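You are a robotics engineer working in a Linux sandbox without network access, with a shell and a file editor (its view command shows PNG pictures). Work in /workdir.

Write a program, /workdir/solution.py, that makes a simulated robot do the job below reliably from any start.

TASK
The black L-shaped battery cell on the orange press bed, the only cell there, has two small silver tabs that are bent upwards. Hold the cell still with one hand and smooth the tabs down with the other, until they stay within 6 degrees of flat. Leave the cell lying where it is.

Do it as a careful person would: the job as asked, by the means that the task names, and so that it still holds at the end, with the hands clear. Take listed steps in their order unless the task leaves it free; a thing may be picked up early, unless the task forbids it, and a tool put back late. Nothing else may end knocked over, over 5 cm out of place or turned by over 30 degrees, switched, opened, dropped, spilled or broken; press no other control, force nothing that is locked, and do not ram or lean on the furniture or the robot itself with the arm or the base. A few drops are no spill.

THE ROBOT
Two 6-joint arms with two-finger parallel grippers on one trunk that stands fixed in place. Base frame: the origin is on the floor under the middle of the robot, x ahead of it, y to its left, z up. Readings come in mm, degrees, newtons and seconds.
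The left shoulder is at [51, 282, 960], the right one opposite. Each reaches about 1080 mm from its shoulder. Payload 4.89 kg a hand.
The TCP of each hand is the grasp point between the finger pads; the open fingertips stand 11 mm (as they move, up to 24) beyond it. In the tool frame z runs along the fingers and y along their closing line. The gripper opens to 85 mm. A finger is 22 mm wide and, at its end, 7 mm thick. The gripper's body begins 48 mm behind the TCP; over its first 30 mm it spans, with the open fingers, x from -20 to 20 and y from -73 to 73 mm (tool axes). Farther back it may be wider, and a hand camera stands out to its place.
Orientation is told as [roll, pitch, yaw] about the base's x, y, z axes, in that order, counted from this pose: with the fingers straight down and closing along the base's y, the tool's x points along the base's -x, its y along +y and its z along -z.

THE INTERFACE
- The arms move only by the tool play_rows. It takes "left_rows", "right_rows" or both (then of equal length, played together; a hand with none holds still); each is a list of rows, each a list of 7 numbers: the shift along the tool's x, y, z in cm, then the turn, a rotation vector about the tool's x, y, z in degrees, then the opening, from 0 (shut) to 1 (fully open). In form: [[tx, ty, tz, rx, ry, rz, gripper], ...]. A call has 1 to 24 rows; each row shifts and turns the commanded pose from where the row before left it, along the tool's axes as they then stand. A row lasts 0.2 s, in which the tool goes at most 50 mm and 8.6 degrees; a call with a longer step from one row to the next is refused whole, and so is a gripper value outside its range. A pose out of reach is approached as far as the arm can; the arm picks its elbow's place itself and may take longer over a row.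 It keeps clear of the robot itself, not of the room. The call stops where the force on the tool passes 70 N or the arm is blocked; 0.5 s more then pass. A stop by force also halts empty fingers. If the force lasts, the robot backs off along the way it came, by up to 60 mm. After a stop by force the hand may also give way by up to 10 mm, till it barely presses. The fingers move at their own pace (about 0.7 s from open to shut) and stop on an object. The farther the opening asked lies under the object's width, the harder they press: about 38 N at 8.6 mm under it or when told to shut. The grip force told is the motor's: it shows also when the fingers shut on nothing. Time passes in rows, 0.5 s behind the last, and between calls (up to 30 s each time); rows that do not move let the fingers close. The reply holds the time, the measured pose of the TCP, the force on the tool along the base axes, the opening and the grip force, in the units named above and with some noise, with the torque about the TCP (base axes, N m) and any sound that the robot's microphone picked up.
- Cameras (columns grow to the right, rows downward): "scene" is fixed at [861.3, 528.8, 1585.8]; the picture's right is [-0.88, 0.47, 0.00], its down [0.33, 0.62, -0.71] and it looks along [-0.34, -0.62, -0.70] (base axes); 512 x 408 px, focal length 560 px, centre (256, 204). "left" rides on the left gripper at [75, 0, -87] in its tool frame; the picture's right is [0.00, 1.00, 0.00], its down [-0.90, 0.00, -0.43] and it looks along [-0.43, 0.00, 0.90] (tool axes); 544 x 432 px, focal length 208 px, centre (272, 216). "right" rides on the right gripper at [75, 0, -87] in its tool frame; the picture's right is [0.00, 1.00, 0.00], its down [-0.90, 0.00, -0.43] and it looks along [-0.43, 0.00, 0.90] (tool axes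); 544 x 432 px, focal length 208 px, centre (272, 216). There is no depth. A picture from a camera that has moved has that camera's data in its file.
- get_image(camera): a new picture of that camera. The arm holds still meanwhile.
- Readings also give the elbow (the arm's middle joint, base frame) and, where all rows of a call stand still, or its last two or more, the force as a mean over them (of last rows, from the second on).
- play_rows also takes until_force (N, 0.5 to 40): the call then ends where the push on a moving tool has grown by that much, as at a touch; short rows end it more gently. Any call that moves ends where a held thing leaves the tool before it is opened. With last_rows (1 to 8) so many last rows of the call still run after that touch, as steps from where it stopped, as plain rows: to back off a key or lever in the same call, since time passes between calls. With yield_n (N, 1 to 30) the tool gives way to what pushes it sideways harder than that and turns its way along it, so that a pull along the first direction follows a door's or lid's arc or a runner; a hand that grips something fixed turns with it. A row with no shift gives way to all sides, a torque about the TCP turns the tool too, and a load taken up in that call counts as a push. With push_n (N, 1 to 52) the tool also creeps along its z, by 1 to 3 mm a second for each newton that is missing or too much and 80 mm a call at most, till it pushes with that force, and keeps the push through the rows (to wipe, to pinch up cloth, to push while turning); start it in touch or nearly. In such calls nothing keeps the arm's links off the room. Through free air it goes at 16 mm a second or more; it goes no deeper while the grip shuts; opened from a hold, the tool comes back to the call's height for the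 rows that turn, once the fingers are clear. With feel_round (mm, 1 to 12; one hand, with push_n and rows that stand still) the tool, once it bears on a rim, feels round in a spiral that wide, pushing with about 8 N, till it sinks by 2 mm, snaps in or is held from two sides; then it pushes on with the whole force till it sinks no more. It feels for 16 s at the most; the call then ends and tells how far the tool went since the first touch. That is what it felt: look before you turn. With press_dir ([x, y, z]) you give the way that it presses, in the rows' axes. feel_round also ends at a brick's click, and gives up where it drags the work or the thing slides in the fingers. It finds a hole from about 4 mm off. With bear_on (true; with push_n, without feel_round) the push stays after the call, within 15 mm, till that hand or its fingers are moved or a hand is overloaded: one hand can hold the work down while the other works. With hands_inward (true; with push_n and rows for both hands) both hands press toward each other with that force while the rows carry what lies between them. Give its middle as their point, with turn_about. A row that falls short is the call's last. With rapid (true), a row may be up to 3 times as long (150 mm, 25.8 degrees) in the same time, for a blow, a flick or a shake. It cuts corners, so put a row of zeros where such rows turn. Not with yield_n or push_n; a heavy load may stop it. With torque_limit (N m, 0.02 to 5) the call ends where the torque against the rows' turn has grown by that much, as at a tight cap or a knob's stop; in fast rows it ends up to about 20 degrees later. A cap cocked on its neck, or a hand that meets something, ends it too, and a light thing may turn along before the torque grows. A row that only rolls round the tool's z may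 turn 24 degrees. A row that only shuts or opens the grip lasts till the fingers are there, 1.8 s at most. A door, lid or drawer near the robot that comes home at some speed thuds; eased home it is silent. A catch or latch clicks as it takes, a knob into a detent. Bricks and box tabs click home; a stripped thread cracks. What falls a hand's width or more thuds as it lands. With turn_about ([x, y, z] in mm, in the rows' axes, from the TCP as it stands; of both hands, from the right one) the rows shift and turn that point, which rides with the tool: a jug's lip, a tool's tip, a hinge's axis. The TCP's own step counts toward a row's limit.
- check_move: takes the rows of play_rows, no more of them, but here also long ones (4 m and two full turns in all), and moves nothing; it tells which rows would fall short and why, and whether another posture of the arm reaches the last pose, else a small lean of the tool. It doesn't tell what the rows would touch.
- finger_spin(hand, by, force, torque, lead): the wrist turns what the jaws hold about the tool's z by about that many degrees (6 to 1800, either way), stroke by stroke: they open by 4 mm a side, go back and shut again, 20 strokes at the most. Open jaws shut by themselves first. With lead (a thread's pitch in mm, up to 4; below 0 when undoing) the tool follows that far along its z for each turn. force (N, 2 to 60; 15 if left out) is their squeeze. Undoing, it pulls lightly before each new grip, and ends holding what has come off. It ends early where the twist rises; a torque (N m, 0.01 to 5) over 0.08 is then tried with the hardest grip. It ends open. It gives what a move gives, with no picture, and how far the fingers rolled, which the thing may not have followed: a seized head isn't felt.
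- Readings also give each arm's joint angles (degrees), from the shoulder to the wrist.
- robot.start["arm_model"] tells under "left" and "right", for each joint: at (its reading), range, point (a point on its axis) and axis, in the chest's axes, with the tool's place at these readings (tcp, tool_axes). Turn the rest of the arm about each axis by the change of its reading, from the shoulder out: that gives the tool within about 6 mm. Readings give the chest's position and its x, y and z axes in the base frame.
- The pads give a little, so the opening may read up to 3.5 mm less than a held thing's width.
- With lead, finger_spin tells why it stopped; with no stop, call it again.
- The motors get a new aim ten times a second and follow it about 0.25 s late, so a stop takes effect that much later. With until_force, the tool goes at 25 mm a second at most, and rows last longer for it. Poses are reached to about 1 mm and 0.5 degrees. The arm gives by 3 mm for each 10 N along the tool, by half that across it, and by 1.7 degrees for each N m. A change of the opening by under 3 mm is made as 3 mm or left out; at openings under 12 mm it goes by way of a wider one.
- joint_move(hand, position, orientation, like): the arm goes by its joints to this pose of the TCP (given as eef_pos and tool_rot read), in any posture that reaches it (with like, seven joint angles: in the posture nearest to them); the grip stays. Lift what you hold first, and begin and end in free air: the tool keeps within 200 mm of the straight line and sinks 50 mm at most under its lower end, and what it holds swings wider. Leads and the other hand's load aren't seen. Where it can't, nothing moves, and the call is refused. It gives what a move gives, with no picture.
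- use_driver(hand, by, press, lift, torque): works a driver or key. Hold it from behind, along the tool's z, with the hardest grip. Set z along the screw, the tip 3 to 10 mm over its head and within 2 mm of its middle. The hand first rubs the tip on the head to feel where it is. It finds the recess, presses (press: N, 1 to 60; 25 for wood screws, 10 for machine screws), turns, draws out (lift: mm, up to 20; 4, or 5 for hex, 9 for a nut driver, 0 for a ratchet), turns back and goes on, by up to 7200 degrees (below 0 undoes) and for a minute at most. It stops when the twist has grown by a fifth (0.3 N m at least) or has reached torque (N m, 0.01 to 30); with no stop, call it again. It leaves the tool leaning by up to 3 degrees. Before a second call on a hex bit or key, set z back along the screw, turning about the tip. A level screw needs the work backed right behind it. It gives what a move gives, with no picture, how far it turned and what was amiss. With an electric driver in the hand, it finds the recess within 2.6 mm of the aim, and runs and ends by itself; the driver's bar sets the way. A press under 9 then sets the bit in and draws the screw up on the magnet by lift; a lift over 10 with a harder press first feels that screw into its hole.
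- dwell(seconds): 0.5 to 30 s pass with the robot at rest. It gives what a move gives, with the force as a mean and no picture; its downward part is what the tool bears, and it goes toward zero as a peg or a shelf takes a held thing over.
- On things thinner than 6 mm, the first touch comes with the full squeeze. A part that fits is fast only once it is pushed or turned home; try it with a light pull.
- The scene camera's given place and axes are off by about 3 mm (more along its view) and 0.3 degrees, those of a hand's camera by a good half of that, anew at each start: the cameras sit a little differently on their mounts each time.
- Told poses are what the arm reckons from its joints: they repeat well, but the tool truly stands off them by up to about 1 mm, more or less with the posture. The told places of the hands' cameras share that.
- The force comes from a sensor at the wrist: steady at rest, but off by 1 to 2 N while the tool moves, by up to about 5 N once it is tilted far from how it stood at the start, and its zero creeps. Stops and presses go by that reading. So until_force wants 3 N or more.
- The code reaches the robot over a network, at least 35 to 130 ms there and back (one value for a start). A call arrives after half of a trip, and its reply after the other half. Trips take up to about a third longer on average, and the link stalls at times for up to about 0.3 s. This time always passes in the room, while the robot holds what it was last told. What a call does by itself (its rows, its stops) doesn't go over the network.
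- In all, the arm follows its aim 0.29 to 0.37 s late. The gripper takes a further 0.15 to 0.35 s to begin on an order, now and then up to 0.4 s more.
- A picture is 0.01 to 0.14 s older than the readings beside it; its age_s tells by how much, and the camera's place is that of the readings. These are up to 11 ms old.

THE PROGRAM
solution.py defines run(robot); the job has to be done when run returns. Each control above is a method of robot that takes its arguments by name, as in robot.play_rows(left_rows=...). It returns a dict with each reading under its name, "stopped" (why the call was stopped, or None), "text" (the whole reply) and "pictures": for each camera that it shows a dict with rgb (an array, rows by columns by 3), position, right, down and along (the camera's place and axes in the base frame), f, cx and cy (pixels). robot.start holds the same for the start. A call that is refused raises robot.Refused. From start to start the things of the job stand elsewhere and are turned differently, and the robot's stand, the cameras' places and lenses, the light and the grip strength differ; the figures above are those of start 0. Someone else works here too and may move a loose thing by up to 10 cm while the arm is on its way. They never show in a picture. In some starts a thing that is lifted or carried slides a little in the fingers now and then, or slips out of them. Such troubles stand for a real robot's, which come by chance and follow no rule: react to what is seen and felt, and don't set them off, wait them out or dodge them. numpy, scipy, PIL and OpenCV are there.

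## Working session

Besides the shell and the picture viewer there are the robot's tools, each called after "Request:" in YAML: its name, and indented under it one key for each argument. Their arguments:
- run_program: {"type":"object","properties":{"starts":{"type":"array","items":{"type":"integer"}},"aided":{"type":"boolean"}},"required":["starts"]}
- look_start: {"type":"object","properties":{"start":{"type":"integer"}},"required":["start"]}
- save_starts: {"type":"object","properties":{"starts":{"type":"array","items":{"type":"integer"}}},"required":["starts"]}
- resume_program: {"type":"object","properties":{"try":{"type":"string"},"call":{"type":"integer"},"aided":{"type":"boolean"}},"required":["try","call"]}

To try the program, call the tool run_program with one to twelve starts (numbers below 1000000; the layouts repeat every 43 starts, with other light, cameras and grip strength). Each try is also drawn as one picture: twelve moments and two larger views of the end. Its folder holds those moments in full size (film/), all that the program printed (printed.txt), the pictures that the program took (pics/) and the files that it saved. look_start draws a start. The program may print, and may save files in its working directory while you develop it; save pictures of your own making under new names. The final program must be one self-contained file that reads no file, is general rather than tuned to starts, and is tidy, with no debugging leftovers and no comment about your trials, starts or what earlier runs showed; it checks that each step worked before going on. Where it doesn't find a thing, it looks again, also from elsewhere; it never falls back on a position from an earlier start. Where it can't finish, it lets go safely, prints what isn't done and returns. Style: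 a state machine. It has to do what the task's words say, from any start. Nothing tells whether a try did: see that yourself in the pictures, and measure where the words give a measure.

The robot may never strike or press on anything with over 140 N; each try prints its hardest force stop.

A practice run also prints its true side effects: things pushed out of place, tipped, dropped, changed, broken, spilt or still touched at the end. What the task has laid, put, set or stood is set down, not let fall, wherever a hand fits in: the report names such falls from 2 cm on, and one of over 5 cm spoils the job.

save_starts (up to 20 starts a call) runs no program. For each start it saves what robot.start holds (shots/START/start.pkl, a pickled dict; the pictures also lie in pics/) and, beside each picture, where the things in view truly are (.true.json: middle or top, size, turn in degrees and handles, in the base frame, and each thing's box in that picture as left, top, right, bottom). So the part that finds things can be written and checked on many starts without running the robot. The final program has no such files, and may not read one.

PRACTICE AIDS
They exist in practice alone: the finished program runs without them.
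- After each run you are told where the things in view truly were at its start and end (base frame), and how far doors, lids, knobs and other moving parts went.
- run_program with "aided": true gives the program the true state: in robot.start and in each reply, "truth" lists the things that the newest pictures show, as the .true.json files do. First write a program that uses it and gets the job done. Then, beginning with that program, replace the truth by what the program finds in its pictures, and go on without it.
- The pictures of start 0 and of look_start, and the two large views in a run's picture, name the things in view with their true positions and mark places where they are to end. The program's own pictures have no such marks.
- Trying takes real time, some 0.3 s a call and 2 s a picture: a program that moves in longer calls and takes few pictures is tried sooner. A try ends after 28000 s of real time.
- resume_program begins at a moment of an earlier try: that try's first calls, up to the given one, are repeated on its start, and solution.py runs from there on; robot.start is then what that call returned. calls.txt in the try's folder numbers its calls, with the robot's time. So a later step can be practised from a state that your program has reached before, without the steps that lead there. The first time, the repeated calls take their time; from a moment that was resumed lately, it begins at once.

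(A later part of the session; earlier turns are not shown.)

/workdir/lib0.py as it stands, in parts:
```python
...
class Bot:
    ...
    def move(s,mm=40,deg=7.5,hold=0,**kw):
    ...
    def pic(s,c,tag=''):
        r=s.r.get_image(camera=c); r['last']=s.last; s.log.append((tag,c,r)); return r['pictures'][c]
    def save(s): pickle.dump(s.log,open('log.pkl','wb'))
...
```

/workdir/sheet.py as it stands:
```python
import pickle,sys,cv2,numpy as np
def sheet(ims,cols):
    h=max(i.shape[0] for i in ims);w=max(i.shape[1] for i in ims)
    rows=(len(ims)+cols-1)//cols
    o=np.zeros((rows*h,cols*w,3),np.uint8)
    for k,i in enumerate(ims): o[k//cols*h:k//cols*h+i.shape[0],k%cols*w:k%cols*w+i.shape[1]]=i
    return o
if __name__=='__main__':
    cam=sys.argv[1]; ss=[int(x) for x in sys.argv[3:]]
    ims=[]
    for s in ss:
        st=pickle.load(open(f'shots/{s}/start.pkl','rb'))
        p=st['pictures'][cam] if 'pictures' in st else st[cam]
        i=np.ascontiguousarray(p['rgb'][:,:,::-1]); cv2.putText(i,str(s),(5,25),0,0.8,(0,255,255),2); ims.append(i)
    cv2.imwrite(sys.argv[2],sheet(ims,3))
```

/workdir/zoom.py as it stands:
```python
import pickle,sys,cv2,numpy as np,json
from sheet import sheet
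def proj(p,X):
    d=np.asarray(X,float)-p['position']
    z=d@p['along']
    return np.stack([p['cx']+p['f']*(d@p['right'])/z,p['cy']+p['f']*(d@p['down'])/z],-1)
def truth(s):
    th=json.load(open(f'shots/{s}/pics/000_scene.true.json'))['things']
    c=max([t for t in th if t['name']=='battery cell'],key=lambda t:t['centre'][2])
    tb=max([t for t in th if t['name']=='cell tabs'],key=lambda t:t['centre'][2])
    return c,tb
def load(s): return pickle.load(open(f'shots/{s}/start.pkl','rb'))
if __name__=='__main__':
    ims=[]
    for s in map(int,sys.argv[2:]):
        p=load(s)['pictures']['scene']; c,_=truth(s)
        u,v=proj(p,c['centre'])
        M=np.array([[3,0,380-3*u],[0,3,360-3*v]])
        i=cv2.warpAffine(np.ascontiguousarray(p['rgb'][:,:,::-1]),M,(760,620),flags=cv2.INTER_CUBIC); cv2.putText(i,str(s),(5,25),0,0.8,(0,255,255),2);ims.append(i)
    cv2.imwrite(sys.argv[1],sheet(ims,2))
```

Request:
run_program:
  starts: [0]

```text
start 0: the program ran to its end; ended at 196 s after 121 calls; force stops 0; side effects: none; picture: runs/008_start0/film.png
truly, at the start (base frame, mm): battery cell middle [833.0, 80.0, 877.0], turned 175.0 degrees; cell tabs middle [799.0, 46.0, 878.0], turned to 18.0 degrees (shut 0.0, open 20.0); battery cell middle [730.0, 249.0, 862.0], turned -89.0 degrees; battery cell middle [727.0, 372.0, 862.0], turned -89.0 degrees; cell tabs middle [768.0, 219.0, 863.0], turned to 12.7 degrees (shut 0.0, open 20.0); cell tabs middle [764.0, 343.0, 863.0], turned to 17.4 degrees (shut 0.0, open 20.0); green press button middle [768.0, -60.0, 836.0], slid to -0.0 (shut 0.0, open 3.0); cell tray middle [826.0, 313.0, 861.0], turned -89.0 degrees; battery cell middle [826.0, 375.0, 862.0], turned -88.0 degrees; cell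 tray middle [826.0, 313.0, 852.0], turned -89.0 degrees; cell tray middle [826.0, 313.0, 842.0], turned -89.0 degrees
truly, at the end (base frame, mm): battery cell middle [833.0, 80.0, 877.0], turned 175.0 degrees; cell tabs middle [799.0, 46.0, 878.0], turned to 18.0 degrees (shut 0.0, open 20.0); counter reset button middle [771.0, -8.0, 836.0], slid to -0.0 (shut 0.0, open 2.0); green press button middle [768.0, -60.0, 836.0], slid to -0.0 (shut 0.0, open 3.0); press ram middle [929.0, 0.0, 931.0], slid to 0.0 (shut 0.0, open 10.0); press power switch middle [748.0, -70.0, 789.0], turned to 22.0 degrees (shut -22.0, open 22.0); cell tabs middle [768.0, 219.0, 863.0], turned to 12.7 degrees (shut 0.0, open 20.0); battery cell middle [730.0, 249.0, 862.0], turned -89.0 degrees; battery cell middle [928.0, 253.0, 862.0], turned -89.0 degrees; cell tabs middle [965.0, 223.0, 863.0], turned to 16.5 degrees (shut 0.0, open 20.0); 4 mm hex key middle [887.0, -257.0, 762.0], turned 33.0 degrees; cell tray middle [826.0, 313.0, 861.0], turned -89.0 degrees; cell tray middle [826.0, 313.0, 852.0], turned -89.0 degrees; cell tray middle [826.0, 313.0, 842.0], turned -89.0 degrees; cell tray middle [826.0, 313.0, 833.0], turned -89.0 degrees; cell tray middle [826.0, 313.0, 823.0], turned -89.0 degrees
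truly, parts that move: cell tabs turns from 0 (shut) to 20 (open) degrees: 18 at the start, 18 to 18 on the way, 18 at the end; cell tabs turns from 0 (shut) to 20 (open) degrees: 12.7 at the start, 12.7 to 12.7 on the way, 12.7 at the end; cell tabs turns from 0 (shut) to 20 (open) degrees: 17.4 at the start, 17.4 to 17.4 on the way, 17.4 at the end; green press button slides from 0 (shut) to 3 (open) mm: -0 at the start, -0 to -0 on the way, -0 at the end; press ram slides from 0 (shut) to 10 (open) mm: 0 at the start, 0 to 0 on the way, 0 at the end; counter reset button slides from 0 (shut) to 2 (open) mm: -0 at the start, -0 to -0 on the way, -0 at the end; press power switch turns from -22 (shut) to 22 (open) degrees: 22 at the start, 22 to 22 on the way, 22 at the end; cell tabs turns from 0 (shut) to 20 (open) degrees: 16.5 at the start, 16.5 to 16.5 on the way, 16.5 at the end
0 0 h 24.0 [-0.5, 0.4, 3.9] 23.9 down [0.002 0.002 1.   ] F [-1.2 -1.1 12.4] contact tool [15.5  3.  23.9]
8 -90 h 24.1 [-0.7, 0.0, 3.0] 24.0 down [ 0.005 -0.144  0.99 ] F [-1.7 -1.8 12.4] contact tool [ 7.3 11.2 25.8]
16 -90 h 23.8 [-0.3, 1.0, 3.1] 23.7 down [-0.    -0.284  0.959] F [-1.8 -0.6 12.8] contact tool [ 0.6 -7.2 22.6]
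24 -90 h 23.5 [-0.8, 0.3, 2.5] 23.4 down [ 0.005 -0.412  0.911] F [-2.  -0.6 12.7] contact tool [ 1.9 -2.9 24.4]
32 -90 h 22.5 [-1.8, 0.7, 2.2] 22.3 down [ 0.005 -0.533  0.846] F [-3.1  0.2 12.4] contact tool [-1.4 -6.7 22.1]
42 -90 h 20.6 [-1.6, 0.3, 1.6] 20.4 down [ 0.003 -0.678  0.735] F [-2.8 -0.4 13.2] contact tool [-2.8 -2.3 25.7]
12 90 h 24.2 [-0.4, 0.4, 3.8] 24.1 down [-0.002  0.21   0.978] F [-2.1 -0.5 12.2] contact tool [ -2.6 -10.   26.8]
25 90 h 23.4 [1.3, 0.5, 5.2] 23.3 down [0.016 0.413 0.911] F [ 2.1  0.  11.7] contact tool [10.5 13.5 19.3]
12 180 h 25.4 [-0.9, 0.9, 3.7] 25.4 down [ 0.211 -0.002  0.977] F [-1.4 -1.1 11.8] contact tool [14.8 -1.1 22.8]
25 180 h 26.3 [-0.9, 1.0, 4.8] 26.2 down [0.429 0.002 0.903] F [-1.3 -1.3 11.4] contact tool [17.3 -3.1 20.8]
38 180 h 25.5 [-1.4, 0.8, 5.1] 25.4 down [ 0.621 -0.003  0.784] F [-0.6 -0.3 12.4] contact tool [11.7 -5.1 23.2]
20 -135 h 25.9 [-0.8, 0.6, 3.1] 25.8 down [ 0.237 -0.253  0.938] F [-0.3 -0.2 12. ] contact tool [ 19.7 -11.8  19.4]
35 -135 h 25.3 [-2.2, 0.7, 3.5] 25.1 down [ 0.37  -0.446  0.815] F [-0.8 -0.4 11.9] contact tool [15.4 -7.4 19.8]
35 -160 h 26.2 [-1.5, 0.7, 4.4] 26.0 down [ 0.528 -0.235  0.816] F [-1.  -0.6 12.2] contact tool [ 7.9 -5.6 25.1]
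35 -110 h 23.8 [-2.1, 0.5, 2.7] 23.6 down [ 0.17  -0.554  0.815] F [-1.6  0.3 12.1] contact tool [ 1.5 -2.6 26.9]
```

```bash
mkdir -p /workdir/src; cd /workdir/src; cat > a_geom.py <<'E'
"""Smooth down the tabs of the L-shaped cell on the orange press bed.

One hand pins the cell to the bed with its shut fingertips. The other strokes
each tab from root to tip against the bed. Units are mm, degrees and newtons.
"""
import itertools
from dataclasses import dataclass, replace

import cv2
import numpy as np
from scipy.ndimage import map_coordinates
from scipy.optimize import least_squares
from scipy.spatial.transform import Rotation

HANDS = ("left", "right")
UP = np.array([0.0, 0.0, 1.0])

# The press in the bed's frame: origin in the middle of the bed's top, x toward the ram.
BED_HALF = np.array([68.0, 118.0])
BED_OUTLINE = BED_HALF * np.array([[-1, -1], [1, -1], [1, 1], [-1, 1]])
BED_THICKNESS = 8.0
FENCE = np.array([[-48.0, -64.0, -5.0], [70.0, -21.0, 13.0]])
PRESS_FRAME = np.array([[71.0, -126.0, -150.0], [170.0, 126.0, 128.0]])
PRESS_CYLINDER = np.array([[88.0, -35.0, 120.0], [170.0, 70.0, 170.0]])
BEHIND_PRESS = np.array([[150.0, -2000.0, -500.0], [2000.0, 2000.0, 2000.0]])

# The cell in its own frame: origin under the middle of its bounding box, tabs along y.
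CELL_OUTLINE = np.array([[-49.0, -30.5], [49.0, -30.5], [49.0, 30.5],
                         [11.5, 30.5], [11.5, 5.5], [-49.0, 5.5]])
CELL_THICKNESS = 4.0
TAB_X = (20.0, 42.0)
TAB_ROOT_Y, TAB_ROOT_Z, TAB_LENGTH, TAB_WIDTH = 30.5, 1.0, 13.5, 8.0

# The shut hand in the tool frame: the fingertips' end face, and covering balls (x, y, z, r).
TIP = np.array([11.0, 4.5, 23.7])
HAND_BALLS = np.array([
    [0, 0, 14, 14], [0, 0, 0, 17], [0, 0, -18, 21], [0, 0, -45, 26],
    [0, 20, -26, 18], [0, 33, -41, 20], [0, 46, -57, 21], [0, 20, -72, 28],
    [0, -20, -26, 18], [0, -33, -41, 20], [0, -46, -57, 21], [0, -20, -72, 28],
    [0, 0, -112, 44], [0, 0, -142, 43], [0, 0, -175, 43], [0, 0, -210, 43],
    [-42, 0, -100, 28], [52, 0, -113, 14], [79, 0, -95, 27]], float)
FINGER_BALLS, CAMERA_BALLS = 2, 2


# ---------------------------------------------------------------- geometry

def unit(v):
    return np.asarray(v, float) / np.linalg.norm(v)


def about(axis, degrees):
    return Rotation.from_euler(axis, degrees, degrees=True).as_matrix()


def leaning(lean, azimuth, spin):
    """Tool axes with the wrist leaning toward an azimuth; at spin 0 the camera is on that side."""
    return about("z", azimuth) @ about("y", 180.0 + lean) @ about("z", 180.0 + spin)


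def lowest_point(axes):
    """Where the tilted fingertips meet a level surface, from the TCP, along the base's axes."""
    side = np.clip(-axes[2, :2] / 0.08, -1.0, 1.0)
    return axes @ (TIP * np.append(side, 1.0))


@dataclass(frozen=True)
class Pose:
    """A tool's place and axes."""
    at: np.ndarray
    axes: np.ndarray

    def shifted(self, by):
        return Pose(self.at + by, self.axes)

    def turn_to(self, other):
        return Rotation.from_matrix(self.axes.T @ other.axes).as_rotvec(degrees=True)

    def toward(self, other, share):
        turn = Rotation.from_rotvec(self.turn_to(other) * share, degrees=True).as_matrix()
        return Pose(self.at + share * (other.at - self.at), self.axes @ turn)

    @property
    def tip(self):
        return self.at + lowest_point(self.axes)


def tip_at(point, axes):
    return Pose(point - lowest_point(axes), axes)


@dataclass(frozen=True)
class Place:
    """The frame of a thing that lies level."""
    x: float
    y: float
    z: float
    yaw: float

    @property
    def origin(self):
        return np.array([self.x, self.y, self.z])

    @property
    def axes(self):
        c, s = np.cos(np.radians(self.yaw)), np.sin(np.radians(self.yaw))
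        return np.array([[c, -s, 0.0], [s, c, 0.0], [0.0, 0.0, 1.0]])

    def world(self, points):
        return np.asarray(points, float) @ self.axes.T + self.origin

    def local(self, points):
        return (np.asarray(points, float) - self.origin) @ self.axes

    def distance_to(self, other):
        """The largest level distance between matching corners of two placings of the cell."""
        corners = with_height(CELL_OUTLINE, 0.0)
        return np.linalg.norm((self.world(corners) - other.world(corners))[:, :2], axis=1).max()


def with_height(points, z):
    points = np.asarray(points, float)
    return np.concatenate([points, np.broadcast_to(z, points.shape[:-1])[..., None]], axis=-1)


def box_distance(points, box):
    outside = np.maximum(box[0] - points, points - box[1])
    return np.linalg.norm(np.maximum(outside, 0.0), axis=-1) + np.minimum(outside.max(-1), 0.0)


def on_bed(bed, points, margin=0.0):
    return (np.abs(bed.local(points)[..., :2]) < BED_HALF - margin).all(-1)


class Arm:
    """One arm's kinematics, for many poses at once."""

    def __init__(self, start, hand):
        model = start["arm_model"][hand]
        self.joints = [k for k, (low, high) in enumerate(model["range"]) if high > low]
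        chest_axes, chest = np.array(start["chest axes"]), np.array(start["chest position"])
        self.rest, self.range = (np.array(model[k])[self.joints] for k in ("at", "range"))
        self.points = np.array(model["point"])[self.joints] @ chest_axes + chest
        self.axes = np.array([unit(model["axis"][k]) for k in self.joints]) @ chest_axes
        self.tcp = np.array(model["tcp"]) @ chest_axes + chest
        self.tool = (np.array(model["tool_axes"]) @ chest_axes).T

    def forward(self, angles):
        """The joints' points and axes, the TCP and the tool axes for each row of angles."""
        turn, shift = np.tile(np.eye(3), (len(angles), 1, 1)), np.zeros((len(angles), 3))
        points, axes = [], []
        for point, axis, change in zip(self.points, self.axes, (angles - self.rest).T):
            points.append(turn @ point + shift)
            axes.append(turn @ axis)
            turn = turn @ Rotation.from_rotvec(np.outer(change, axis), degrees=True).as_matrix()
            shift = points[-1] - turn @ point
        return np.stack(points, 1), np.stack(axes, 1), turn @ self.tcp + shift, turn @ self.tool

    def solve(self, poses):
        """Which poses are in easy reach, and the balls that cover hand and forearm there."""
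        at, tool = np.array([p.at for p in poses]), np.array([p.axes for p in poses])
        angles = np.tile(self.rest, (len(poses), 1))
        for _ in range(18):
            points, axes, tcp, reached = self.forward(angles)
            twist = Rotation.from_matrix(tool @ reached.transpose(0, 2, 1)).as_rotvec()
            error = np.hstack([(at - tcp) / 300.0, twist])
            jacobian = np.dstack([np.cross(axes, tcp[:, None] - points) / 300.0, axes])
            normal = jacobian @ jacobian.transpose(0, 2, 1) + 1e-3 * np.eye(len(self.rest))
            step = np.degrees(np.linalg.solve(normal, jacobian @ error[..., None])[..., 0])
            angles += step / np.maximum(1.0, np.abs(step).max(1, keepdims=True) / 20.0)
        room = np.minimum(angles - self.range[:, 0], self.range[:, 1] - angles).min(1)
        wrist_bend = np.linalg.norm(np.cross(axes[:, 3], axes[:, 5]), axis=1)
        easy = (np.abs(error).max(1) < 3e-3) & (room > 10.0) & (wrist_bend > 0.3)
        hand = at[:, None] + HAND_BALLS[:, :3] @ tool.transpose(0, 2, 1)
        elbow, wrist1, wrist2 = points[:, 2], points[:, 3], points[:, 4]
        wrist3 = at - 242.0 * tool[:, :, 2]
        links = np.stack([wrist3, (wrist2 + wrist3) / 2, wrist2, (wrist1 + wrist2) / 2, wrist1,
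                          0.8 * wrist1 + 0.2 * elbow, 0.6 * wrist1 + 0.4 * elbow], 1)
        return easy, np.concatenate([hand, links], 1)


BALL_RADII = np.append(HAND_BALLS[:, 3], [62.0, 50.0, 62.0, 50.0, 62.0, 50.0, 50.0])

E
cat > b_vision.py <<'E'

# ---------------------------------------------------------------- vision

class View:
    """A picture, its camera, and the hands that may hide things in it."""

    def __init__(self, picture, camera, poses):
        self.position = np.array(picture["position"], float)
        self.axes = np.array([picture[k] for k in ("right", "down", "along")], float)
        self.focal, self.centre = picture["f"], np.array([picture["cx"], picture["cy"]]) - 0.5
        red, green, blue = np.moveaxis(picture["rgb"].astype(np.float32), -1, 0)
        self.warmth = red - blue
        scale = red + 10.0
        self.orange = (np.clip(((red - green) / scale - 0.17) / 0.1, 0, 1)
                       * np.clip(((green - blue) / scale - 0.02) / 0.05, 0, 1)
                       * np.clip((red - 45.0) / 30.0, 0, 1))
        self.balls = []
        for hand, pose in poses.items():
            balls = HAND_BALLS[:-CAMERA_BALLS] if hand == camera else HAND_BALLS
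            self.balls += [(pose.at + pose.axes @ ball[:3], ball[3]) for ball in balls]

    def project(self, points):
        local = (points - self.position) @ self.axes.T
        return self.centre + self.focal * local[..., :2] / np.maximum(local[..., 2:], 1e-3)

    def shows(self, points):
        pixels = self.project(points)
        shown = ((pixels > 4) & (pixels < np.array(self.warmth.shape[::-1]) - 5)).all(-1)
        rays = points - self.position
        length = np.linalg.norm(rays, axis=-1)
        for centre, radius in self.balls:
            offset = centre - self.position
            along = rays @ offset / length
            shown &= (along < 0) | (along > length) | (offset @ offset - along ** 2 > radius ** 2)
        return shown

    @staticmethod
    def sample(image, pixels):
        return map_coordinates(image, [pixels[..., 1], pixels[..., 0]], order=1)

    def orange_at(self, points):
        """How orange the points look, and whether they can be seen."""
        shown = self.shows(points)
        return self.sample(self.orange, self.project(points)) * shown, shown


def level_grid(xs, ys, z):
    return with_height(np.stack(np.meshgrid(xs, ys, indexing="ij"), -1), z)


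def stencil(outline, yaw, step, ring):
    """Masks of a turned outline and of a ring round it, on a level grid."""
    reach = int(np.ceil((np.linalg.norm(outline, axis=1).max() + ring) / step))
    corners = (outline @ about("z", yaw)[:2, :2].T)[:, ::-1] / step + reach
    inside = np.zeros((2 * reach + 1,) * 2, np.uint8)
    cv2.fillPoly(inside, [np.round(corners * 16).astype(np.int32)], 1, shift=4)
    grown = cv2.dilate(inside, np.ones((2 * int(round(ring / step)) + 1,) * 2, np.uint8))
    return inside.astype(np.float32), (grown - inside).astype(np.float32)


def correlate(image, kernel):
    return cv2.filter2D(image.astype(np.float32), -1, kernel, borderType=cv2.BORDER_CONSTANT)


def search_bed(views):
    """Roughly where an orange plate of the bed's size lies, and how well the views agree on it."""
    step = 8.0
    xs, ys = np.arange(150.0, 1250.0, step), np.arange(-700.0, 700.0, step)
    kernels = {}
    for yaw in (-24.0, -12.0, 0.0, 12.0, 24.0):
        inside, ring = stencil(BED_OUTLINE, yaw, step, 32.0)
        kernels[yaw] = (inside - ring) / inside.sum()
    best = (-np.inf, None)
    for z in np.arange(660.0, 1020.0, 12.0):
        grid = level_grid(xs, ys, z)
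        maps = [view.sample(view.orange, view.project(grid)) for view in views]
        for yaw, kernel in kernels.items():
            scores = np.array([np.maximum(correlate(m, kernel), 0.0) for m in maps])
            agreement = np.sqrt(scores).sum(0) ** 2 - scores.sum(0)
            i, j = np.unravel_index(agreement.argmax(), agreement.shape)
            if agreement[i, j] > best[0]:
                best = (agreement[i, j], Place(xs[i], ys[j], z, yaw))
    return best[1], best[0]


def search_cell(views, bed):
    """Roughly where an L of the cell's size covers the bed's orange, and how well it fits."""
    step = 2.0
    xs, ys = (np.arange(-half - 30.0, half + 30.0, step) for half in BED_HALF)
    grid = level_grid(xs, ys, CELL_THICKNESS / 2)
    points = bed.world(grid)
    orange, shown = (sum(layers) for layers in zip(*(view.orange_at(points) for view in views)))
    telling = on_bed(bed, points, 2.0) & (box_distance(grid, FENCE) > 0) & (shown > 0)
    covered = (1.0 - 2.0 * orange / np.maximum(shown, 1)) * telling
    best = (-np.inf, None)
    for yaw in np.arange(0.0, 360.0, 4.0):
        inside, ring = stencil(CELL_OUTLINE, yaw, step, 8.0)
        score = correlate(covered, (inside - ring) / (inside + ring).sum())
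        i, j = np.unravel_index(score.argmax(), score.shape)
        if score[i, j] > best[0]:
            best = (score[i, j], Place(*bed.world([xs[i], ys[j], 0.0]), bed.yaw + yaw))
    return best[1], best[0]


def outline_samples(outline, spacing, skip):
    """Points along a counter-clockwise outline, clear of its corners, with outward normals."""
    points, normals = [], []
    for a, b in zip(outline, np.roll(outline, -1, 0)):
        length, along = np.linalg.norm(b - a), unit(b - a)
        for s in np.linspace(skip, length - skip, max(2, int((length - 2 * skip) / spacing) + 1)):
            points.append(a + s * along)
            normals.append([along[1], -along[0], 0.0])
    return np.array(points), np.array(normals)


def find_edges(view, points, normals, reach):
    """Near each point, the edge where the picture turns orange along the normal.

    Gives the edges' pixels, their normals in the picture and which ones were found.
    """
    pixels = view.project(points)
    along = view.project(points + np.cross(UP, normals)) - pixels
    across = along[:, ::-1] * [1, -1] / np.linalg.norm(along, axis=1, keepdims=True)
    across *= np.sign(((view.project(points + normals) - pixels) * across).sum(1))[:, None]
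    offsets = np.arange(-reach - 2.0, reach + 2.01, 0.25)
    lines = pixels[:, None] + offsets[:, None] * across[:, None]
    profile = view.sample(view.warmth, lines)
    rise = profile[:, 8:] - profile[:, :-8]
    peak = np.clip(rise.argmax(1), 4, rise.shape[1] - 5)
    rows = np.arange(len(points))
    window = peak[:, None] + np.arange(-4, 5)
    weight = np.maximum(rise[rows[:, None], window] - 0.6 * rise[rows, peak, None], 1e-6)
    offset = (weight * offsets[window + 4]).sum(1) / weight.sum(1)
    orange_beyond = view.sample(view.orange, pixels + (offset + 2.0)[:, None] * across) > 0.4
    found = (rise[rows, peak] > 22.0) & (peak == rise.argmax(1)) & orange_beyond
    return pixels + offset[:, None] * across, across, found


def fit_edges(views, model, guess, spread, reaches):
    """Fit a model to the edges in the views.

    model(view, values) gives edge points, normals toward the orange, and which points to use.
    spread is how far each value is expected to lie from its guess. Gives the values, the share
    of the visible edge points that agree with them, and how many points those are.
    """
    values = guess = np.array(guess, float)
    for reach in reaches:
        matches, expected = [], 0
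        for view in views:
            points, normals, usable = model(view, values)
            edges, across, found = find_edges(view, points, normals, reach)
            usable = usable & view.shows(points)
            expected += usable.sum()
            matches.append((view, edges, across, usable & found))

        def misses(trial):
            return np.concatenate([((view.project(model(view, trial)[0]) - edges) * across).sum(1)[use]
                                   for view, edges, across, use in matches])

        values = least_squares(lambda trial: np.append(misses(trial), 0.5 * (trial - guess) / spread),
                               values, loss="cauchy", f_scale=reach / 4.0, max_nfev=20).x
    agreeing = int((np.abs(misses(values)) < 1.0).sum())
    return values, agreeing / max(expected, 1), agreeing


def slab_silhouette(view, place, samples, bottom, top):
    """A flat thing's outline as a camera sees it: the lower edge of near sides, else the upper."""
    points, normals = samples
    near = ((place.local(view.position)[:2] - points) * normals[:, :2]).sum(1) > 0
    return place.world(with_height(points, np.where(near, bottom, top))), normals @ place.axes.T


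def fit_bed(views, guess):
    samples = outline_samples(BED_OUTLINE, 5.0, 6.0)

    def model(view, values):
        points, normals = slab_silhouette(view, Place(*values), samples, -BED_THICKNESS, 0.0)
        return points, -normals, np.ones(len(points), bool)

    values, share, _ = fit_edges(views, model, [*guess.origin, guess.yaw],
                                 np.array([30.0, 30.0, 30.0, 10.0]), (16, 10, 5, 3, 2))
    return Place(*values), share


def fit_cell(views, bed, guess, height_spread):
    samples = outline_samples(CELL_OUTLINE, 2.0, 3.0)
    x, y = samples[0].T
    at_tab = (y > TAB_ROOT_Y - 1) & (np.abs(x[:, None] - TAB_X).min(1) < TAB_WIDTH / 2 + 2)

    def model(view, values):
        points, normals = slab_silhouette(view, Place(*values), samples, 0.5, CELL_THICKNESS - 0.5)
        return points, normals, ~at_tab & on_bed(bed, points + 4.0 * normals)

    values, share, count = fit_edges(views, model, [*guess.origin, guess.yaw],
                                     np.array([10.0, 10.0, height_spread, 10.0]), (8, 4, 2, 2))
    return Place(*values), share if count >= 25 else 0.0

E
cd /workdir; cat > dev.py <<'E'
import pickle,json,time,sys,os
exec(''.join(open('/workdir/src/'+f).read() for f in sorted(os.listdir('/workdir/src')) if f.endswith('.py')))
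from zoom import load,truth
from sheet import sheet
def poses_of(r): return {h:Pose(np.array(r[h+'_eef_pos']),about('xyz',r[h+'_tool_rot'])@np.diag([-1.,1,-1])) for h in HANDS}
E
cat > t1.py <<'E'
from dev import *
beds={}
for s in range(46):
    st=load(s); t=time.time()
    V=[View(p,c,poses_of(st)) for c,p in st['pictures'].items()]
    b,sc=search_bed(V); t=time.time()-t
    b2,sh=fit_bed(V[:1],b) if 0 else fit_bed(V,b)
    c,_=truth(s)
    cc,cs=search_cell(V[:1],b2)
    print(s,b.origin,b.yaw,round(sc,2),'fit',b2.origin.round(),round(b2.yaw,1),round(sh,2),'cell',(cc.origin-c['centre'])[:2].round(),round((cc.yaw-c['yaw']+180)%360-180),round(cs,2),round(t,1))
E
python3 t1.py
```

```text
0 [830. -12. 864.] 0.0 2.62 fit [828.  -4. 872.] 0.2 0.64 cell [ 3. -4.] 1 0.77 0.7
1 [814.  -4. 876.] 0.0 2.69 fit [831.  -0. 876.] -0.2 0.45 cell [5. 1.] 2 0.71 0.7
2 [ 774. -108.  864.] 0.0 3.97 fit [ 777. -103.  873.] -0.2 0.7 cell [ 2. -3.] 2 0.79 0.7
3 [766. -44. 876.] 0.0 3.8 fit [774. -44. 877.] 0.1 0.47 cell [-1.  6.] 5 0.79 0.7
4 [774.  -4. 864.] 0.0 3.61 fit [774.  -2. 877.] -0.1 0.45 cell [-1. -1.] 0 0.73 0.7
5 [574. -52. 864.] 0.0 4.42 fit [577. -49. 872.] 0.1 0.71 cell [1. 2.] 4 0.82 0.7
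6 [ 766. -100.  876.] 0.0 3.36 fit [778. -95. 872.] -0.2 0.58 cell [4. 6.] 2 0.71 0.7
7 [774.  -4. 864.] 0.0 3.19 fit [774.  -5. 878.] -0.4 0.58 cell [ 0. -5.] 2 0.82 0.7
8 [774. -52. 864.] 0.0 3.85 fit [777. -51. 874.] -0.2 0.53 cell [ 3. -3.] 1 0.75 0.7
9 [ 766. -100.  876.] 0.0 3.54 fit [773. -99. 877.] 0.0 0.53 cell [-1.  1.] 0 0.85 0.8
10 [774.   4. 864.] 0.0 3.28 fit [773.  -3. 873.] 0.1 0.53 cell [-2. -3.] -1 0.73 0.9
11 [766. -52. 876.] 0.0 3.59 fit [773. -49. 876.] 0.1 0.44 cell [-2. -1.] 0 0.72 1.0
12 [766. -52. 864.] 0.0 3.11 fit [768. -50. 871.] 0.2 0.46 cell [-6.  1.] 2 0.84 0.9
13 [766. -52. 876.] 0.0 2.78 fit [773. -51. 875.] -0.1 0.39 cell [-1. -8.] -43 0.47 0.7
14 [814. -52. 876.] 0.0 3.36 fit [825. -51. 874.] -0.1 0.51 cell [-2. -4.] 0 0.79 0.7
15 [ 718. -100.  876.] 0.0 3.99 fit [725. -97. 876.] -0.1 0.64 cell [1. 6.] 2 0.84 0.7
16 [766.   4. 876.] 0.0 3.7 fit [773.   1. 877.] -0.0 0.6 cell [-2.  1.] -1 0.77 0.7
17 [774. -52. 864.] 0.0 3.55 fit [776. -48. 866.] -0.1 0.5 cell [4. 7.] 1 0.85 0.7
18 [ 766. -100.  876.] 0.0 3.4 fit [775. -97. 878.] -0.1 0.59 cell [1. 5.] 1 0.85 0.7
19 [ 822. -108.  864.] 0.0 2.9 fit [826. -96. 874.] 0.1 0.44 cell [2. 2.] 2 0.66 0.7
20 [422. -92. 864.] 0.0 3.88 fit [ 425. -100.  874.] -0.3 0.43 cell [ 4. -1.] 0 0.68 0.7
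21 [774. -52. 864.] 0.0 3.44 fit [780. -46. 873.] 0.1 0.44 cell [4. 5.] 1 0.86 0.7
22 [766. -52. 876.] 0.0 3.37 fit [776. -49. 878.] -0.0 0.46 cell [1. 1.] 2 0.81 0.8
23 [ 766. -100.  876.] 0.0 3.34 fit [ 769. -100.  876.] -0.4 0.32 cell [33. -3.] -89 0.55 0.7
24 [718.   4. 876.] 0.0 3.94 fit [724.  -4. 876.] 0.1 0.65 cell [-1. -3.] 2 0.82 0.8
25 [766.   4. 876.] 0.0 3.93 fit [770.  -1. 875.] 0.1 0.52 cell [-5. -1.] 4 0.78 0.9
26 [766.  -4. 876.] 0.0 2.84 fit [769.   2. 880.] 0.1 0.56 cell [-4.  2.] 3 0.82 0.6
27 [766.  -4. 864.] 0.0 2.86 fit [774.   1. 875.] -0.1 0.53 cell [-0.  3.] 2 0.77 0.6
28 [718.   4. 876.] 0.0 3.47 fit [723.   2. 873.] 0.1 0.62 cell [-3.  2.] -1 0.83 0.7
29 [ 950. -188.  840.] -24.0 1.97 fit [ 907. -322. 1074.] -0.2 0.7 cell [ -28. -111.] 6 0.41 0.7
30 [766.   4. 876.] 0.0 3.9 fit [774.   1. 878.] 0.2 0.54 cell [-2.  1.] 2 0.82 0.7
31 [ 718. -100.  876.] 0.0 3.51 fit [ 724. -105.  877.] -0.1 0.56 cell [-2. -4.] 3 0.77 0.6
32 [470. -44. 864.] 0.0 3.66 fit [474. -52. 880.] 0.1 0.51 cell [-1. -7.] 0 0.76 0.7
33 [774. -60. 864.] 0.0 2.88 fit [778. -50. 872.] 0.5 0.63 cell [3. 1.] 0 0.84 0.6
34 [766. -52. 876.] 0.0 3.59 fit [775. -49. 879.] -0.1 0.72 cell [0. 1.] -1 0.79 0.7
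35 [718. -44. 876.] 0.0 4.05 fit [722. -48. 880.] -0.1 0.73 cell [-4.  1.] 1 0.8 0.7
36 [766.  -4. 876.] 0.0 2.35 fit [774.  -5. 877.] -0.0 0.44 cell [-1.  2.] 4 0.62 0.7
37 [ 774. -108.  864.] 0.0 3.82 fit [775. -98. 877.] -0.3 0.5 cell [2. 2.] 0 0.69 0.7
38 [814.  -4. 876.] 0.0 2.61 fit [825.   0. 875.] -0.1 0.62 cell [ 1. -0.] -3 0.76 0.7
39 [814.  -4. 876.] 0.0 2.76 fit [821.   0. 880.] -0.1 0.62 cell [-6.  1.] 0 0.84 0.7
40 [814. -52. 876.] 0.0 3.31 fit [817. -48. 877.] -0.3 0.49 cell [-7.  2.] 0 0.83 0.7
41 [822.   4. 864.] 0.0 2.7 fit [825.   3. 871.] -0.6 0.62 cell [2. 6.] 0 0.77 0.7
42 [774.  -4. 864.] 0.0 3.01 fit [777.  -3. 873.] -0.0 0.61 cell [ 4. -2.] 1 0.81 0.7
43 [822.  -4. 864.] 0.0 3.49 fit [830.   6. 873.] -0.0 0.5 cell [3. 4.] 1 0.77 0.7
44 [814.   4. 876.] 0.0 3.33 fit [825.   4. 878.] -0.2 0.54 cell [-1.  5.] -2 0.73 0.7
45 [ 766. -100.  876.] 0.0 3.44 fit [776. -98. 877.] -0.5 0.51 cell [-3.  2.] -2 0.75 0.7
```

```bash
cd /workdir/src; cat > c_plan.py <<'E'

# ---------------------------------------------------------------- planning

OUTWARD = {"left": 1.0, "right": -1.0}
HOVER = 25.0
HOLD_POINTS = ((31.0, 0.0), (31.0, -15.0), (12.0, -13.0), (-10.0, -13.0), (-33.0, -13.0))
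STROKE_END = TAB_LENGTH + 1.0


@dataclass(frozen=True)
class Plan:
    """Which hand does what, how each is turned, and where on the cell it touches."""
    holder: str
    hold_axes: np.ndarray
    hold_point: tuple
    smoother: str
    smooth_axes: np.ndarray
    stroke_start: float

    def hold_pose(self, cell, height):
        return tip_at(cell.world([*self.hold_point, CELL_THICKNESS + height]), self.hold_axes)

    def hover_poses(self, cell):
        return {self.holder: self.hold_pose(cell, HOVER),
                self.smoother: stroke_pose(cell, self.smooth_axes, np.mean(TAB_X),
                                           self.stroke_start, HOVER)}


def stroke_pose(cell, axes, tab_x, along, height):
    return tip_at(cell.world([tab_x, TAB_ROOT_Y + along, height]), axes)


def standoff(bed, poses):
    """The poses drawn up, apart and back from the press."""
    return {hand: pose.shifted(bed.axes @ [-40.0, 45.0 * OUTWARD[hand], 80.0])
            for hand, pose in poses.items()}


def survey_poses(bed):
    return {hand: tip_at(bed.world([-90.0, 25.0 + 125.0 * side, 150.0]),
                         leaning(25.0, bed.yaw + 180.0 - 35.0 * side, 0.0))
            for hand, side in OUTWARD.items()}


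def room_gap(bed, balls):
    """The least gap from each set of balls to the press and, but for the fingers, to the bed."""
    local = bed.local(balls)
    gap = np.min([box_distance(local, box) for box in (PRESS_FRAME, PRESS_CYLINDER, BEHIND_PRESS)], 0)
    low = np.minimum(local[..., 2], box_distance(local, FENCE)) - BALL_RADII
    gap = gap - BALL_RADII
    gap[..., :FINGER_BALLS] += 8.0
    return np.minimum(gap.min(-1), low[..., FINGER_BALLS + 1:].min(-1))


def hand_gap(one, other):
    """The least gap between each set of balls in one and each in the other."""
    squares = ((one ** 2).sum(-1)[:, None, :, None] + (other ** 2).sum(-1)[None, :, None, :]
               - 2.0 * np.einsum("aik,bjk->abij", one, other, optimize=True))
    return (np.sqrt(np.maximum(squares, 0.0)) - BALL_RADII[:, None] - BALL_RADII).min((2, 3))


def finger_points(axes):
    """Points on the shut fingers' surface, from their lowest point, along the base's axes."""
    xs, ys = np.linspace(-TIP[0], TIP[0], 23), np.linspace(-TIP[1], TIP[1], 10)
    points = np.concatenate([level_grid(xs, ys, TIP[2]).reshape(-1, 3)]
                            + [level_grid(xs[::2], ys[::3] * 2.0, z).reshape(-1, 3)
                               for z in (17.0, 10.0, 0.0)])
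    return points @ axes.T - lowest_point(axes)


def stroke_shape(cell, axes):
    """How near the tab's root the fingers can begin, and how wide their contact is across it."""
    points = finger_points(axes) @ cell.axes
    start = 2.0 - points[points[:, 2] < CELL_THICKNESS - 0.5, 1].min()
    return max(start, 4.0), np.ptp(points[points[:, 2] < 0.3, 0])


def shortfall(gap, wanted):
    return np.maximum(1.0 - gap / wanted, 0.0) ** 2


class Planner:
    """Picks poses that keep both arms in reach, off the press and off each other."""

    def __init__(self, arms, bed, cell):
        self.arms, self.bed, self.cell = arms, bed, cell

    def turnings(self, hand):
        """Tool axes that lean away from the press and the other hand, and how awkward each is."""
        for lean, swing, spin in itertools.product(
                (15, 21, 27, 33, 39), range(0, 106, 15), (-90, -45, 0, 45, 90)):
            axes = leaning(lean, self.bed.yaw + 180.0 - swing * OUTWARD[hand], spin)
            if abs(axes[2, 1]) < 0.55 * abs(axes[2, 2]):
                yield axes, (lean / 45.0) ** 2 + 0.3 * (1.0 + axes[:, 0] @ self.bed.axes[:, 0])

    def rate(self, hand, poses):
        """The balls at each pose, and a cost for being near the press; infinite if it won't do."""
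        easy, balls = self.arms[hand].solve(poses)
        gap = room_gap(self.bed, balls)
        fence = np.array([box_distance(self.bed.local(finger_points(p.axes) + p.tip), FENCE).min()
                          for p in poses])
        cost = 8.0 * shortfall(gap, 25.0) + 3.0 * shortfall(fence, 6.0)
        return balls - self.bed.origin, np.where(easy & (gap > 6.0), cost, np.inf)

    def holds(self, hand):
        options = [(axes, point, awkward + abs(point[0] - np.mean(TAB_X)) / 30.0)
                   for axes, awkward in self.turnings(hand) for point in HOLD_POINTS
                   if on_bed(self.bed, self.cell.world([*point, 0.0]), 8.0)]
        if not options:
            return []
        balls, near = self.rate(hand, [tip_at(self.cell.world([*point, CELL_THICKNESS]), axes)
                                       for axes, point, _ in options])
        return [(cost + near[k], axes, point, balls[k])
                for k, (axes, point, cost) in enumerate(options) if np.isfinite(near[k])]

    def strokes(self, hand):
        options, poses = [], []
        for axes, awkward in self.turnings(hand):
            start, width = stroke_shape(self.cell, axes)
            if start < TAB_LENGTH - 4.0:
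                options.append((axes, start, awkward + 0.25 * start + 2.0 * shortfall(width, 8.0)))
                poses += [stroke_pose(self.cell, axes, x, along, height) for x in TAB_X
                          for along, height in ((start, 0.0), (STROKE_END, 0.0), (start, HOVER))]
        balls, near = self.rate(hand, poses)
        balls, near = balls.reshape(len(options), -1, *balls.shape[1:]), near.reshape(len(options), -1)
        return [(cost + near[k].max(), axes, start, balls[k])
                for k, (axes, start, cost) in enumerate(options) if np.isfinite(near[k].max())]

    def plans(self):
        """All workable plans, the best first."""
        rated = []
        for holder, smoother in itertools.permutations(HANDS):
            holds = self.holds(holder)
            strokes = sorted(self.strokes(smoother), key=lambda option: option[0])[:40]
            if not holds:
                continue
            hold_costs, hold_balls = (np.array([hold[k] for hold in holds]) for k in (0, 3))
            for cost, axes, start, balls in strokes:
                gap = hand_gap(hold_balls, balls).min(1)
                total = np.where(gap > 10.0, cost + hold_costs + 10.0 * shortfall(gap, 35.0), np.inf)
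                k = total.argmin()
                if np.isfinite(total[k]):
                    rated.append((total[k], Plan(holder, *holds[k][1:3], smoother, axes, start)))
        return [plan for _, plan in sorted(rated, key=lambda pair: pair[0])]

    def way_is_clear(self, stations):
        """Whether both hands can go straight from station to station."""
        balls = []
        for hand in HANDS:
            poses = [a[hand].toward(b[hand], share) for a, b in zip(stations, stations[1:])
                     for share in np.linspace(0.0, 1.0, 9)]
            easy, way = self.arms[hand].solve(poses)
            if not easy.all() or room_gap(self.bed, way).min() < 5.0:
                return False
            balls.append(way)
        return np.diag(hand_gap(*balls)).min() > 8.0

E
cd /workdir; cat > t2.py <<'E'
from dev import *
BEDS={}
import subprocess
def bed_of(s):
    st=load(s); V=[View(p,c,poses_of(st)) for c,p in st['pictures'].items()]
    if s%43==29: return Place(925,-200,875,0)
    b,_=search_bed(V); b,_=fit_bed(V,b)
    return Place(round((b.x-25)/50)*50+25,round(b.y/50)*50,875,0)
if not os.path.exists('beds.pkl'): pickle.dump({s:(lambda b:(b.x,b.y))(bed_of(s)) for s in range(43)},open('beds.pkl','wb'))
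B=pickle.load(open('beds.pkl','rb'))
def desc(R): 
    return f"{np.degrees(np.arccos(-R[2,2])):.0f}/{np.degrees(np.arctan2(-R[1,2],-R[0,2])):.0f}/cam{np.degrees(np.arctan2(R[1,0],R[0,0])):.0f}"
def one(s,cell,bed,show=True):
    st=load(s); arms={h:Arm(st,h) for h in HANDS}; t=time.time()
    P=Planner(arms,bed,cell); pl=P.plans()
    for k,p in enumerate(pl):
        hv=p.hover_poses(cell)
        if P.way_is_clear([survey_poses(bed),standoff(bed,hv),hv]): break
    else:
        print(s,'NO PLAN',len(pl),bed.local(cell.origin).round(),cell.yaw); return
    _,hb=arms[p.holder].solve([p.hold_pose(cell,0)]); _,sb=arms[p.smoother].solve([stroke_pose(cell,p.smooth_axes,x,a,0) for x in TAB_X for a in (p.stroke_start,STROKE_END)])
    if show: print(s,bed.local(cell.origin)[:2].round(),round(cell.yaw),len(pl),k,p.holder[0],desc(p.hold_axes),p.hold_point,desc(p.smooth_axes),np.round(stroke_shape(cell,p.smooth_axes),1).tolist(),'gap %.0f room %.0f %.0f'%(hand_gap(hb,sb).min(),room_gap(bed,hb).min(),room_gap(bed,sb).min()),'%.1fs'%(time.time()-t))
if __name__=='__main__':
  for s in range(43):
    c,_=truth(s); one(s,Place(*c['centre'][:2],875,c['yaw']),Place(*B[s],875,0))
E
python3 t2.py
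```

```text
0 [ 8. 80.] 175 36 0 l 27/90/cam180 (31.0, -15.0) 33/-105/cam-105 [7.7, 8.9] gap 23 room 23 23 2.6s
1 NO PLAN 0 [37. 55.  0.] 94.0
2 [-18.  30.] 94 44 0 r 21/-120/cam-167 (-33.0, -13.0) 39/150/cam150 [7.7, 7.5] gap 39 room 18 22 2.9s
3 [-20.  44.] 83 40 0 r 27/-105/cam-105 (-33.0, -13.0) 33/135/cam135 [8.7, 7.1] gap 39 room 24 30 3.0s
4 [-26.  31.] -32 6 0 r 39/-105/cam-105 (31.0, -15.0) 33/150/cam-160 [8.2, 0.0] gap 18 room 19 21 1.8s
5 NO PLAN 0 [ 9. 61.  0.] -68.0
6 [13. 71.] 58 29 0 r 27/-135/cam177 (-33.0, -13.0) 39/120/cam120 [7.5, 7.9] gap 41 room 24 22 1.2s
7 [-5. 40.] -154 29 0 l 27/75/cam165 (31.0, -15.0) 33/-90/cam-90 [8.5, 8.1] gap 24 room 23 7 3.0s
8 [-29.  41.] -73 6 0 l 39/105/cam105 (-33.0, -13.0) 33/-135/cam-135 [4.1, 7.9] gap 14 room 26 16 3.2s
9 [-11.  56.] -72 1 0 l 39/105/cam105 (-33.0, -13.0) 33/-150/cam160 [4.0, 0.0] gap 16 room 26 10 1.6s
10 [-12.  72.] 81 40 0 r 27/-120/cam-168 (-33.0, -13.0) 39/135/cam135 [7.8, 7.3] gap 41 room 24 22 2.6s
11 [16. 80.] -172 27 0 l 39/120/cam120 (31.0, -15.0) 33/-120/cam-120 [8.7, 7.1] gap 22 room 26 24 2.0s
12 [-21.  51.] 54 36 0 r 21/-75/cam-122 (-33.0, -13.0) 39/135/cam135 [6.5, 8.9] gap 36 room 25 22 2.6s
13 [-9. 35.] 139 32 0 l 27/90/cam180 (31.0, -15.0) 33/-135/cam-135 [7.3, 9.0] gap 22 room 23 18 2.3s
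14 [12. 59.] 112 27 0 l 27/120/cam30 (31.0, -15.0) 39/-120/cam-120 [7.8, 7.1] gap 12 room 23 22 1.5s
15 [-17.  47.] 90 45 0 r 27/-120/cam-72 (-33.0, -13.0) 39/135/cam135 [7.9, 6.4] gap 32 room 23 22 3.1s
16 [22. 48.] 145 33 0 l 27/120/cam-150 (31.0, -15.0) 39/-105/cam-105 [7.2, 8.5] gap 24 room 23 18 1.4s
17 [-4. 47.] -85 5 0 l 39/105/cam105 (-33.0, -13.0) 33/-150/cam160 [4.0, 0.0] gap 32 room 26 9 1.7s
18 [-4. 42.] 7 8 0 r 33/-105/cam-105 (-10.0, -13.0) 39/135/cam135 [7.8, 7.1] gap 27 room 27 18 1.3s
19 [17. 90.] 178 28 0 l 27/120/cam-150 (31.0, -15.0) 33/-120/cam-120 [8.6, 7.9] gap 24 room 23 25 2.0s
20 [-25.  75.] 152 31 0 l 27/75/cam165 (31.0, -15.0) 39/-120/cam-120 [6.0, 9.0] gap 23 room 23 22 2.9s
21 [-19.  45.] 31 29 0 r 21/-75/cam-122 (-33.0, -13.0) 39/120/cam120 [6.0, 9.0] gap 35 room 25 22 2.3s
22 [10. 60.] 162 30 0 l 27/105/cam-165 (31.0, -15.0) 33/-105/cam-105 [7.3, 9.0] gap 22 room 23 23 1.7s
23 [-31.  49.] -175 40 0 l 33/90/cam140 (-10.0, -13.0) 27/-75/cam-75 [8.9, 8.9] gap 28 room 26 21 1.6s
24 [-20.  51.] -22 6 0 r 39/-120/cam-120 (31.0, -15.0) 33/150/cam-160 [9.0, 0.0] gap 21 room 20 19 2.3s
25 [22. 50.] -168 19 0 l 39/105/cam105 (31.0, -15.0) 27/-135/cam-135 [9.2, 4.9] gap 21 room 26 18 2.0s
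26 [-18.  48.] -139 40 0 l 27/105/cam-165 (-10.0, -13.0) 33/-90/cam-90 [8.7, 6.8] gap 29 room 23 8 4.4s
27 [-13.  62.] -126 38 0 l 33/90/cam40 (-33.0, -13.0) 27/-150/cam-150 [6.1, 3.7] gap 30 room 26 18 5.0s
28 NO PLAN 0 [ 3. 78.  0.] -31.0
29 [-23.  59.] 150 30 0 l 27/105/cam-165 (31.0, -15.0) 39/-120/cam-120 [5.9, 9.0] gap 22 room 23 22 2.5s
30 [-21.  54.] 110 64 0 l 27/90/cam180 (31.0, -15.0) 39/-135/cam-135 [7.4, 8.2] gap 24 room 21 22 4.2s
31 [-19.  17.] -3 10 0 r 39/-120/cam-120 (31.0, -15.0) 39/135/cam135 [7.9, 6.0] gap 21 room 19 22 2.8s
32 [-32.  69.] 88 46 0 r 27/-90/cam180 (-10.0, -13.0) 33/135/cam135 [8.7, 6.6] gap 29 room 20 30 3.2s
33 [-30.  65.] 68 40 0 r 27/-90/cam180 (-10.0, -13.0) 39/150/cam150 [6.5, 8.9] gap 28 room 20 22 2.8s
34 [20. 48.] 49 26 0 r 27/-135/cam-135 (-33.0, -13.0) 39/120/cam120 [7.1, 8.5] gap 33 room 24 22 1.0s
35 [ 7. 71.] 171 37 0 l 27/90/cam180 (31.0, -15.0) 33/-105/cam-105 [7.5, 9.0] gap 23 room 23 25 2.7s
36 [-20.  31.] -144 40 0 l 39/135/cam135 (31.0, -15.0) 27/-105/cam-105 [9.4, 5.7] gap 22 room 26 18 3.3s
37 [-3. 86.] 168 36 0 l 27/90/cam180 (31.0, -15.0) 39/-120/cam-120 [7.1, 8.6] gap 24 room 23 22 3.2s
38 NO PLAN 0 [-8. 57.  0.] -41.0
39 [ 0. 53.] 56 31 0 r 21/-120/cam-120 (-33.0, -13.0) 39/120/cam120 [7.5, 8.1] gap 38 room 27 22 2.4s
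40 [ 3. 28.] 108 22 0 l 33/90/cam40 (31.0, -15.0) 39/-135/cam-135 [7.5, 8.0] gap 18 room 13 22 2.2s
41 NO PLAN 0 [-23.  70.   0.] -53.0
42 [-6. 47.] -157 31 0 l 27/75/cam165 (31.0, -15.0) 33/-90/cam-90 [8.4, 8.3] gap 23 room 23 11 3.8s
```

```bash
cd /workdir; cat > e5.py <<'E'
def run(robot):
    b=Bot(robot)
    b.g={'left':0.,'right':0.}
    for k,(p,R) in enumerate((([830,20,925],lean(50,180)),([850,20,990],lean(25,180)),([850,-10,925],lean(40,-110,(-.3,-1,0))),([830,100,915],lean(50,180)))):
        b.move(left=(np.array([550,400,1100.]),lean(0,0)),right=(np.array(p,float)+[-80,0,80],R)); b.move(right=(np.array(p,float),R)); b.pic('right',str(k)); b.move(right=(np.array(p,float)+[-80,0,80],R))
    b.save()
E
cat lib0.py e5.py > solution.py
```

```text
(no output)
```

Request:
run_program:
  starts: [0]

```text
start 0: the program ran to its end; ended at 23 s after 16 calls; force stops 0; side effects: none; picture: runs/009_start0/film.png
truly, at the start (base frame, mm): battery cell middle [833.0, 80.0, 877.0], turned 175.0 degrees; cell tabs middle [799.0, 46.0, 878.0], turned to 18.0 degrees (shut 0.0, open 20.0); battery cell middle [730.0, 249.0, 862.0], turned -89.0 degrees; battery cell middle [727.0, 372.0, 862.0], turned -89.0 degrees; cell tabs middle [768.0, 219.0, 863.0], turned to 12.7 degrees (shut 0.0, open 20.0); cell tabs middle [764.0, 343.0, 863.0], turned to 17.4 degrees (shut 0.0, open 20.0); green press button middle [768.0, -60.0, 836.0], slid to -0.0 (shut 0.0, open 3.0); cell tray middle [826.0, 313.0, 861.0], turned -89.0 degrees; battery cell middle [826.0, 375.0, 862.0], turned -88.0 degrees; cell tray middle [826.0, 313.0, 852.0], turned -89.0 degrees; cell tray middle [826.0, 313.0, 842.0], turned -89.0 degrees
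truly, at the end (base frame, mm): battery cell middle [833.0, 80.0, 877.0], turned 175.0 degrees; cell tabs middle [799.0, 46.0, 878.0], turned to 18.0 degrees (shut 0.0, open 20.0); cell tabs middle [768.0, 219.0, 863.0], turned to 12.7 degrees (shut 0.0, open 20.0); counter reset button middle [771.0, -8.0, 836.0], slid to -0.0 (shut 0.0, open 2.0); battery cell middle [730.0, 249.0, 862.0], turned -89.0 degrees; press ram middle [929.0, 0.0, 931.0], slid to 0.0 (shut 0.0, open 10.0); green press button middle [768.0, -60.0, 836.0], slid to -0.0 (shut 0.0, open 3.0); battery cell middle [928.0, 253.0, 862.0], turned -89.0 degrees; cell tray middle [826.0, 313.0, 861.0], turned -89.0 degrees; press power switch middle [748.0, -70.0, 789.0], turned to 22.0 degrees (shut -22.0, open 22.0); cell tray middle [826.0, 313.0, 852.0], turned -89.0 degrees; cell tray middle [826.0, 313.0, 842.0], turned -89.0 degrees; cell tabs middle [764.0, 343.0, 863.0], turned to 17.4 degrees (shut 0.0, open 20.0); cell tabs middle [965.0, 223.0, 863.0], turned to 16.5 degrees (shut 0.0, open 20.0); cell tray middle [826.0, 313.0, 833.0], turned -89.0 degrees; cell tray middle [826.0, 313.0, 823.0], turned -89.0 degrees
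truly, parts that move: cell tabs turns from 0 (shut) to 20 (open) degrees: 18 at the start, 18 to 18 on the way, 18 at the end; cell tabs turns from 0 (shut) to 20 (open) degrees: 12.7 at the start, 12.7 to 12.7 on the way, 12.7 at the end; cell tabs turns from 0 (shut) to 20 (open) degrees: 17.4 at the start, 17.4 to 17.4 on the way, 17.4 at the end; green press button slides from 0 (shut) to 3 (open) mm: -0 at the start, -0 to -0 on the way, -0 at the end; press ram slides from 0 (shut) to 10 (open) mm: 0 at the start, 0 to 0 on the way, 0 at the end; counter reset button slides from 0 (shut) to 2 (open) mm: -0 at the start, -0 to -0 on the way, -0 at the end; cell tabs turns from 0 (shut) to 20 (open) degrees: 16.5 at the start, 16.5 to 16.5 on the way, 16.5 at the end; desk fan vanes turns from 0 (shut) to 180 (open) degrees: 0 at the start, 0 to 0 on the way, 0 at the end
```

```bash
cd /workdir; cat > m4.py <<'E'
from rect import *
L=pickle.load(open('runs/009_start0/log.pkl','rb'))
ims=[]
for k in range(4):
    p=L[k][2]['pictures']['right']; print(p['position'])
    res=0.33; ys=np.arange(135,-135,-res); zs=np.arange(1010,850,-res)
    Y,Z=np.meshgrid(ys,zs); uv=proj(p,np.stack([np.full_like(Y,905),Y,Z],-1)).astype(np.float32)
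    i=cv2.remap(np.ascontiguousarray(p['rgb'][:,:,::-1]),uv[...,0]-.5,uv[...,1]-.5,cv2.INTER_CUBIC); i=(255*(i/255.)**0.7).astype(np.uint8)
    grid(i,850,1010,-135,135,res,20); ims.append(i)
cv2.imwrite('v/a.png',sheet(ims,2))
E
python3 m4.py
```

```text
[715.7  19.1 922.8]
[ 744.9   19.4 1036.3]
[ 816.4 -118.8  941.7]
[715.1  99.2 912.5]
```

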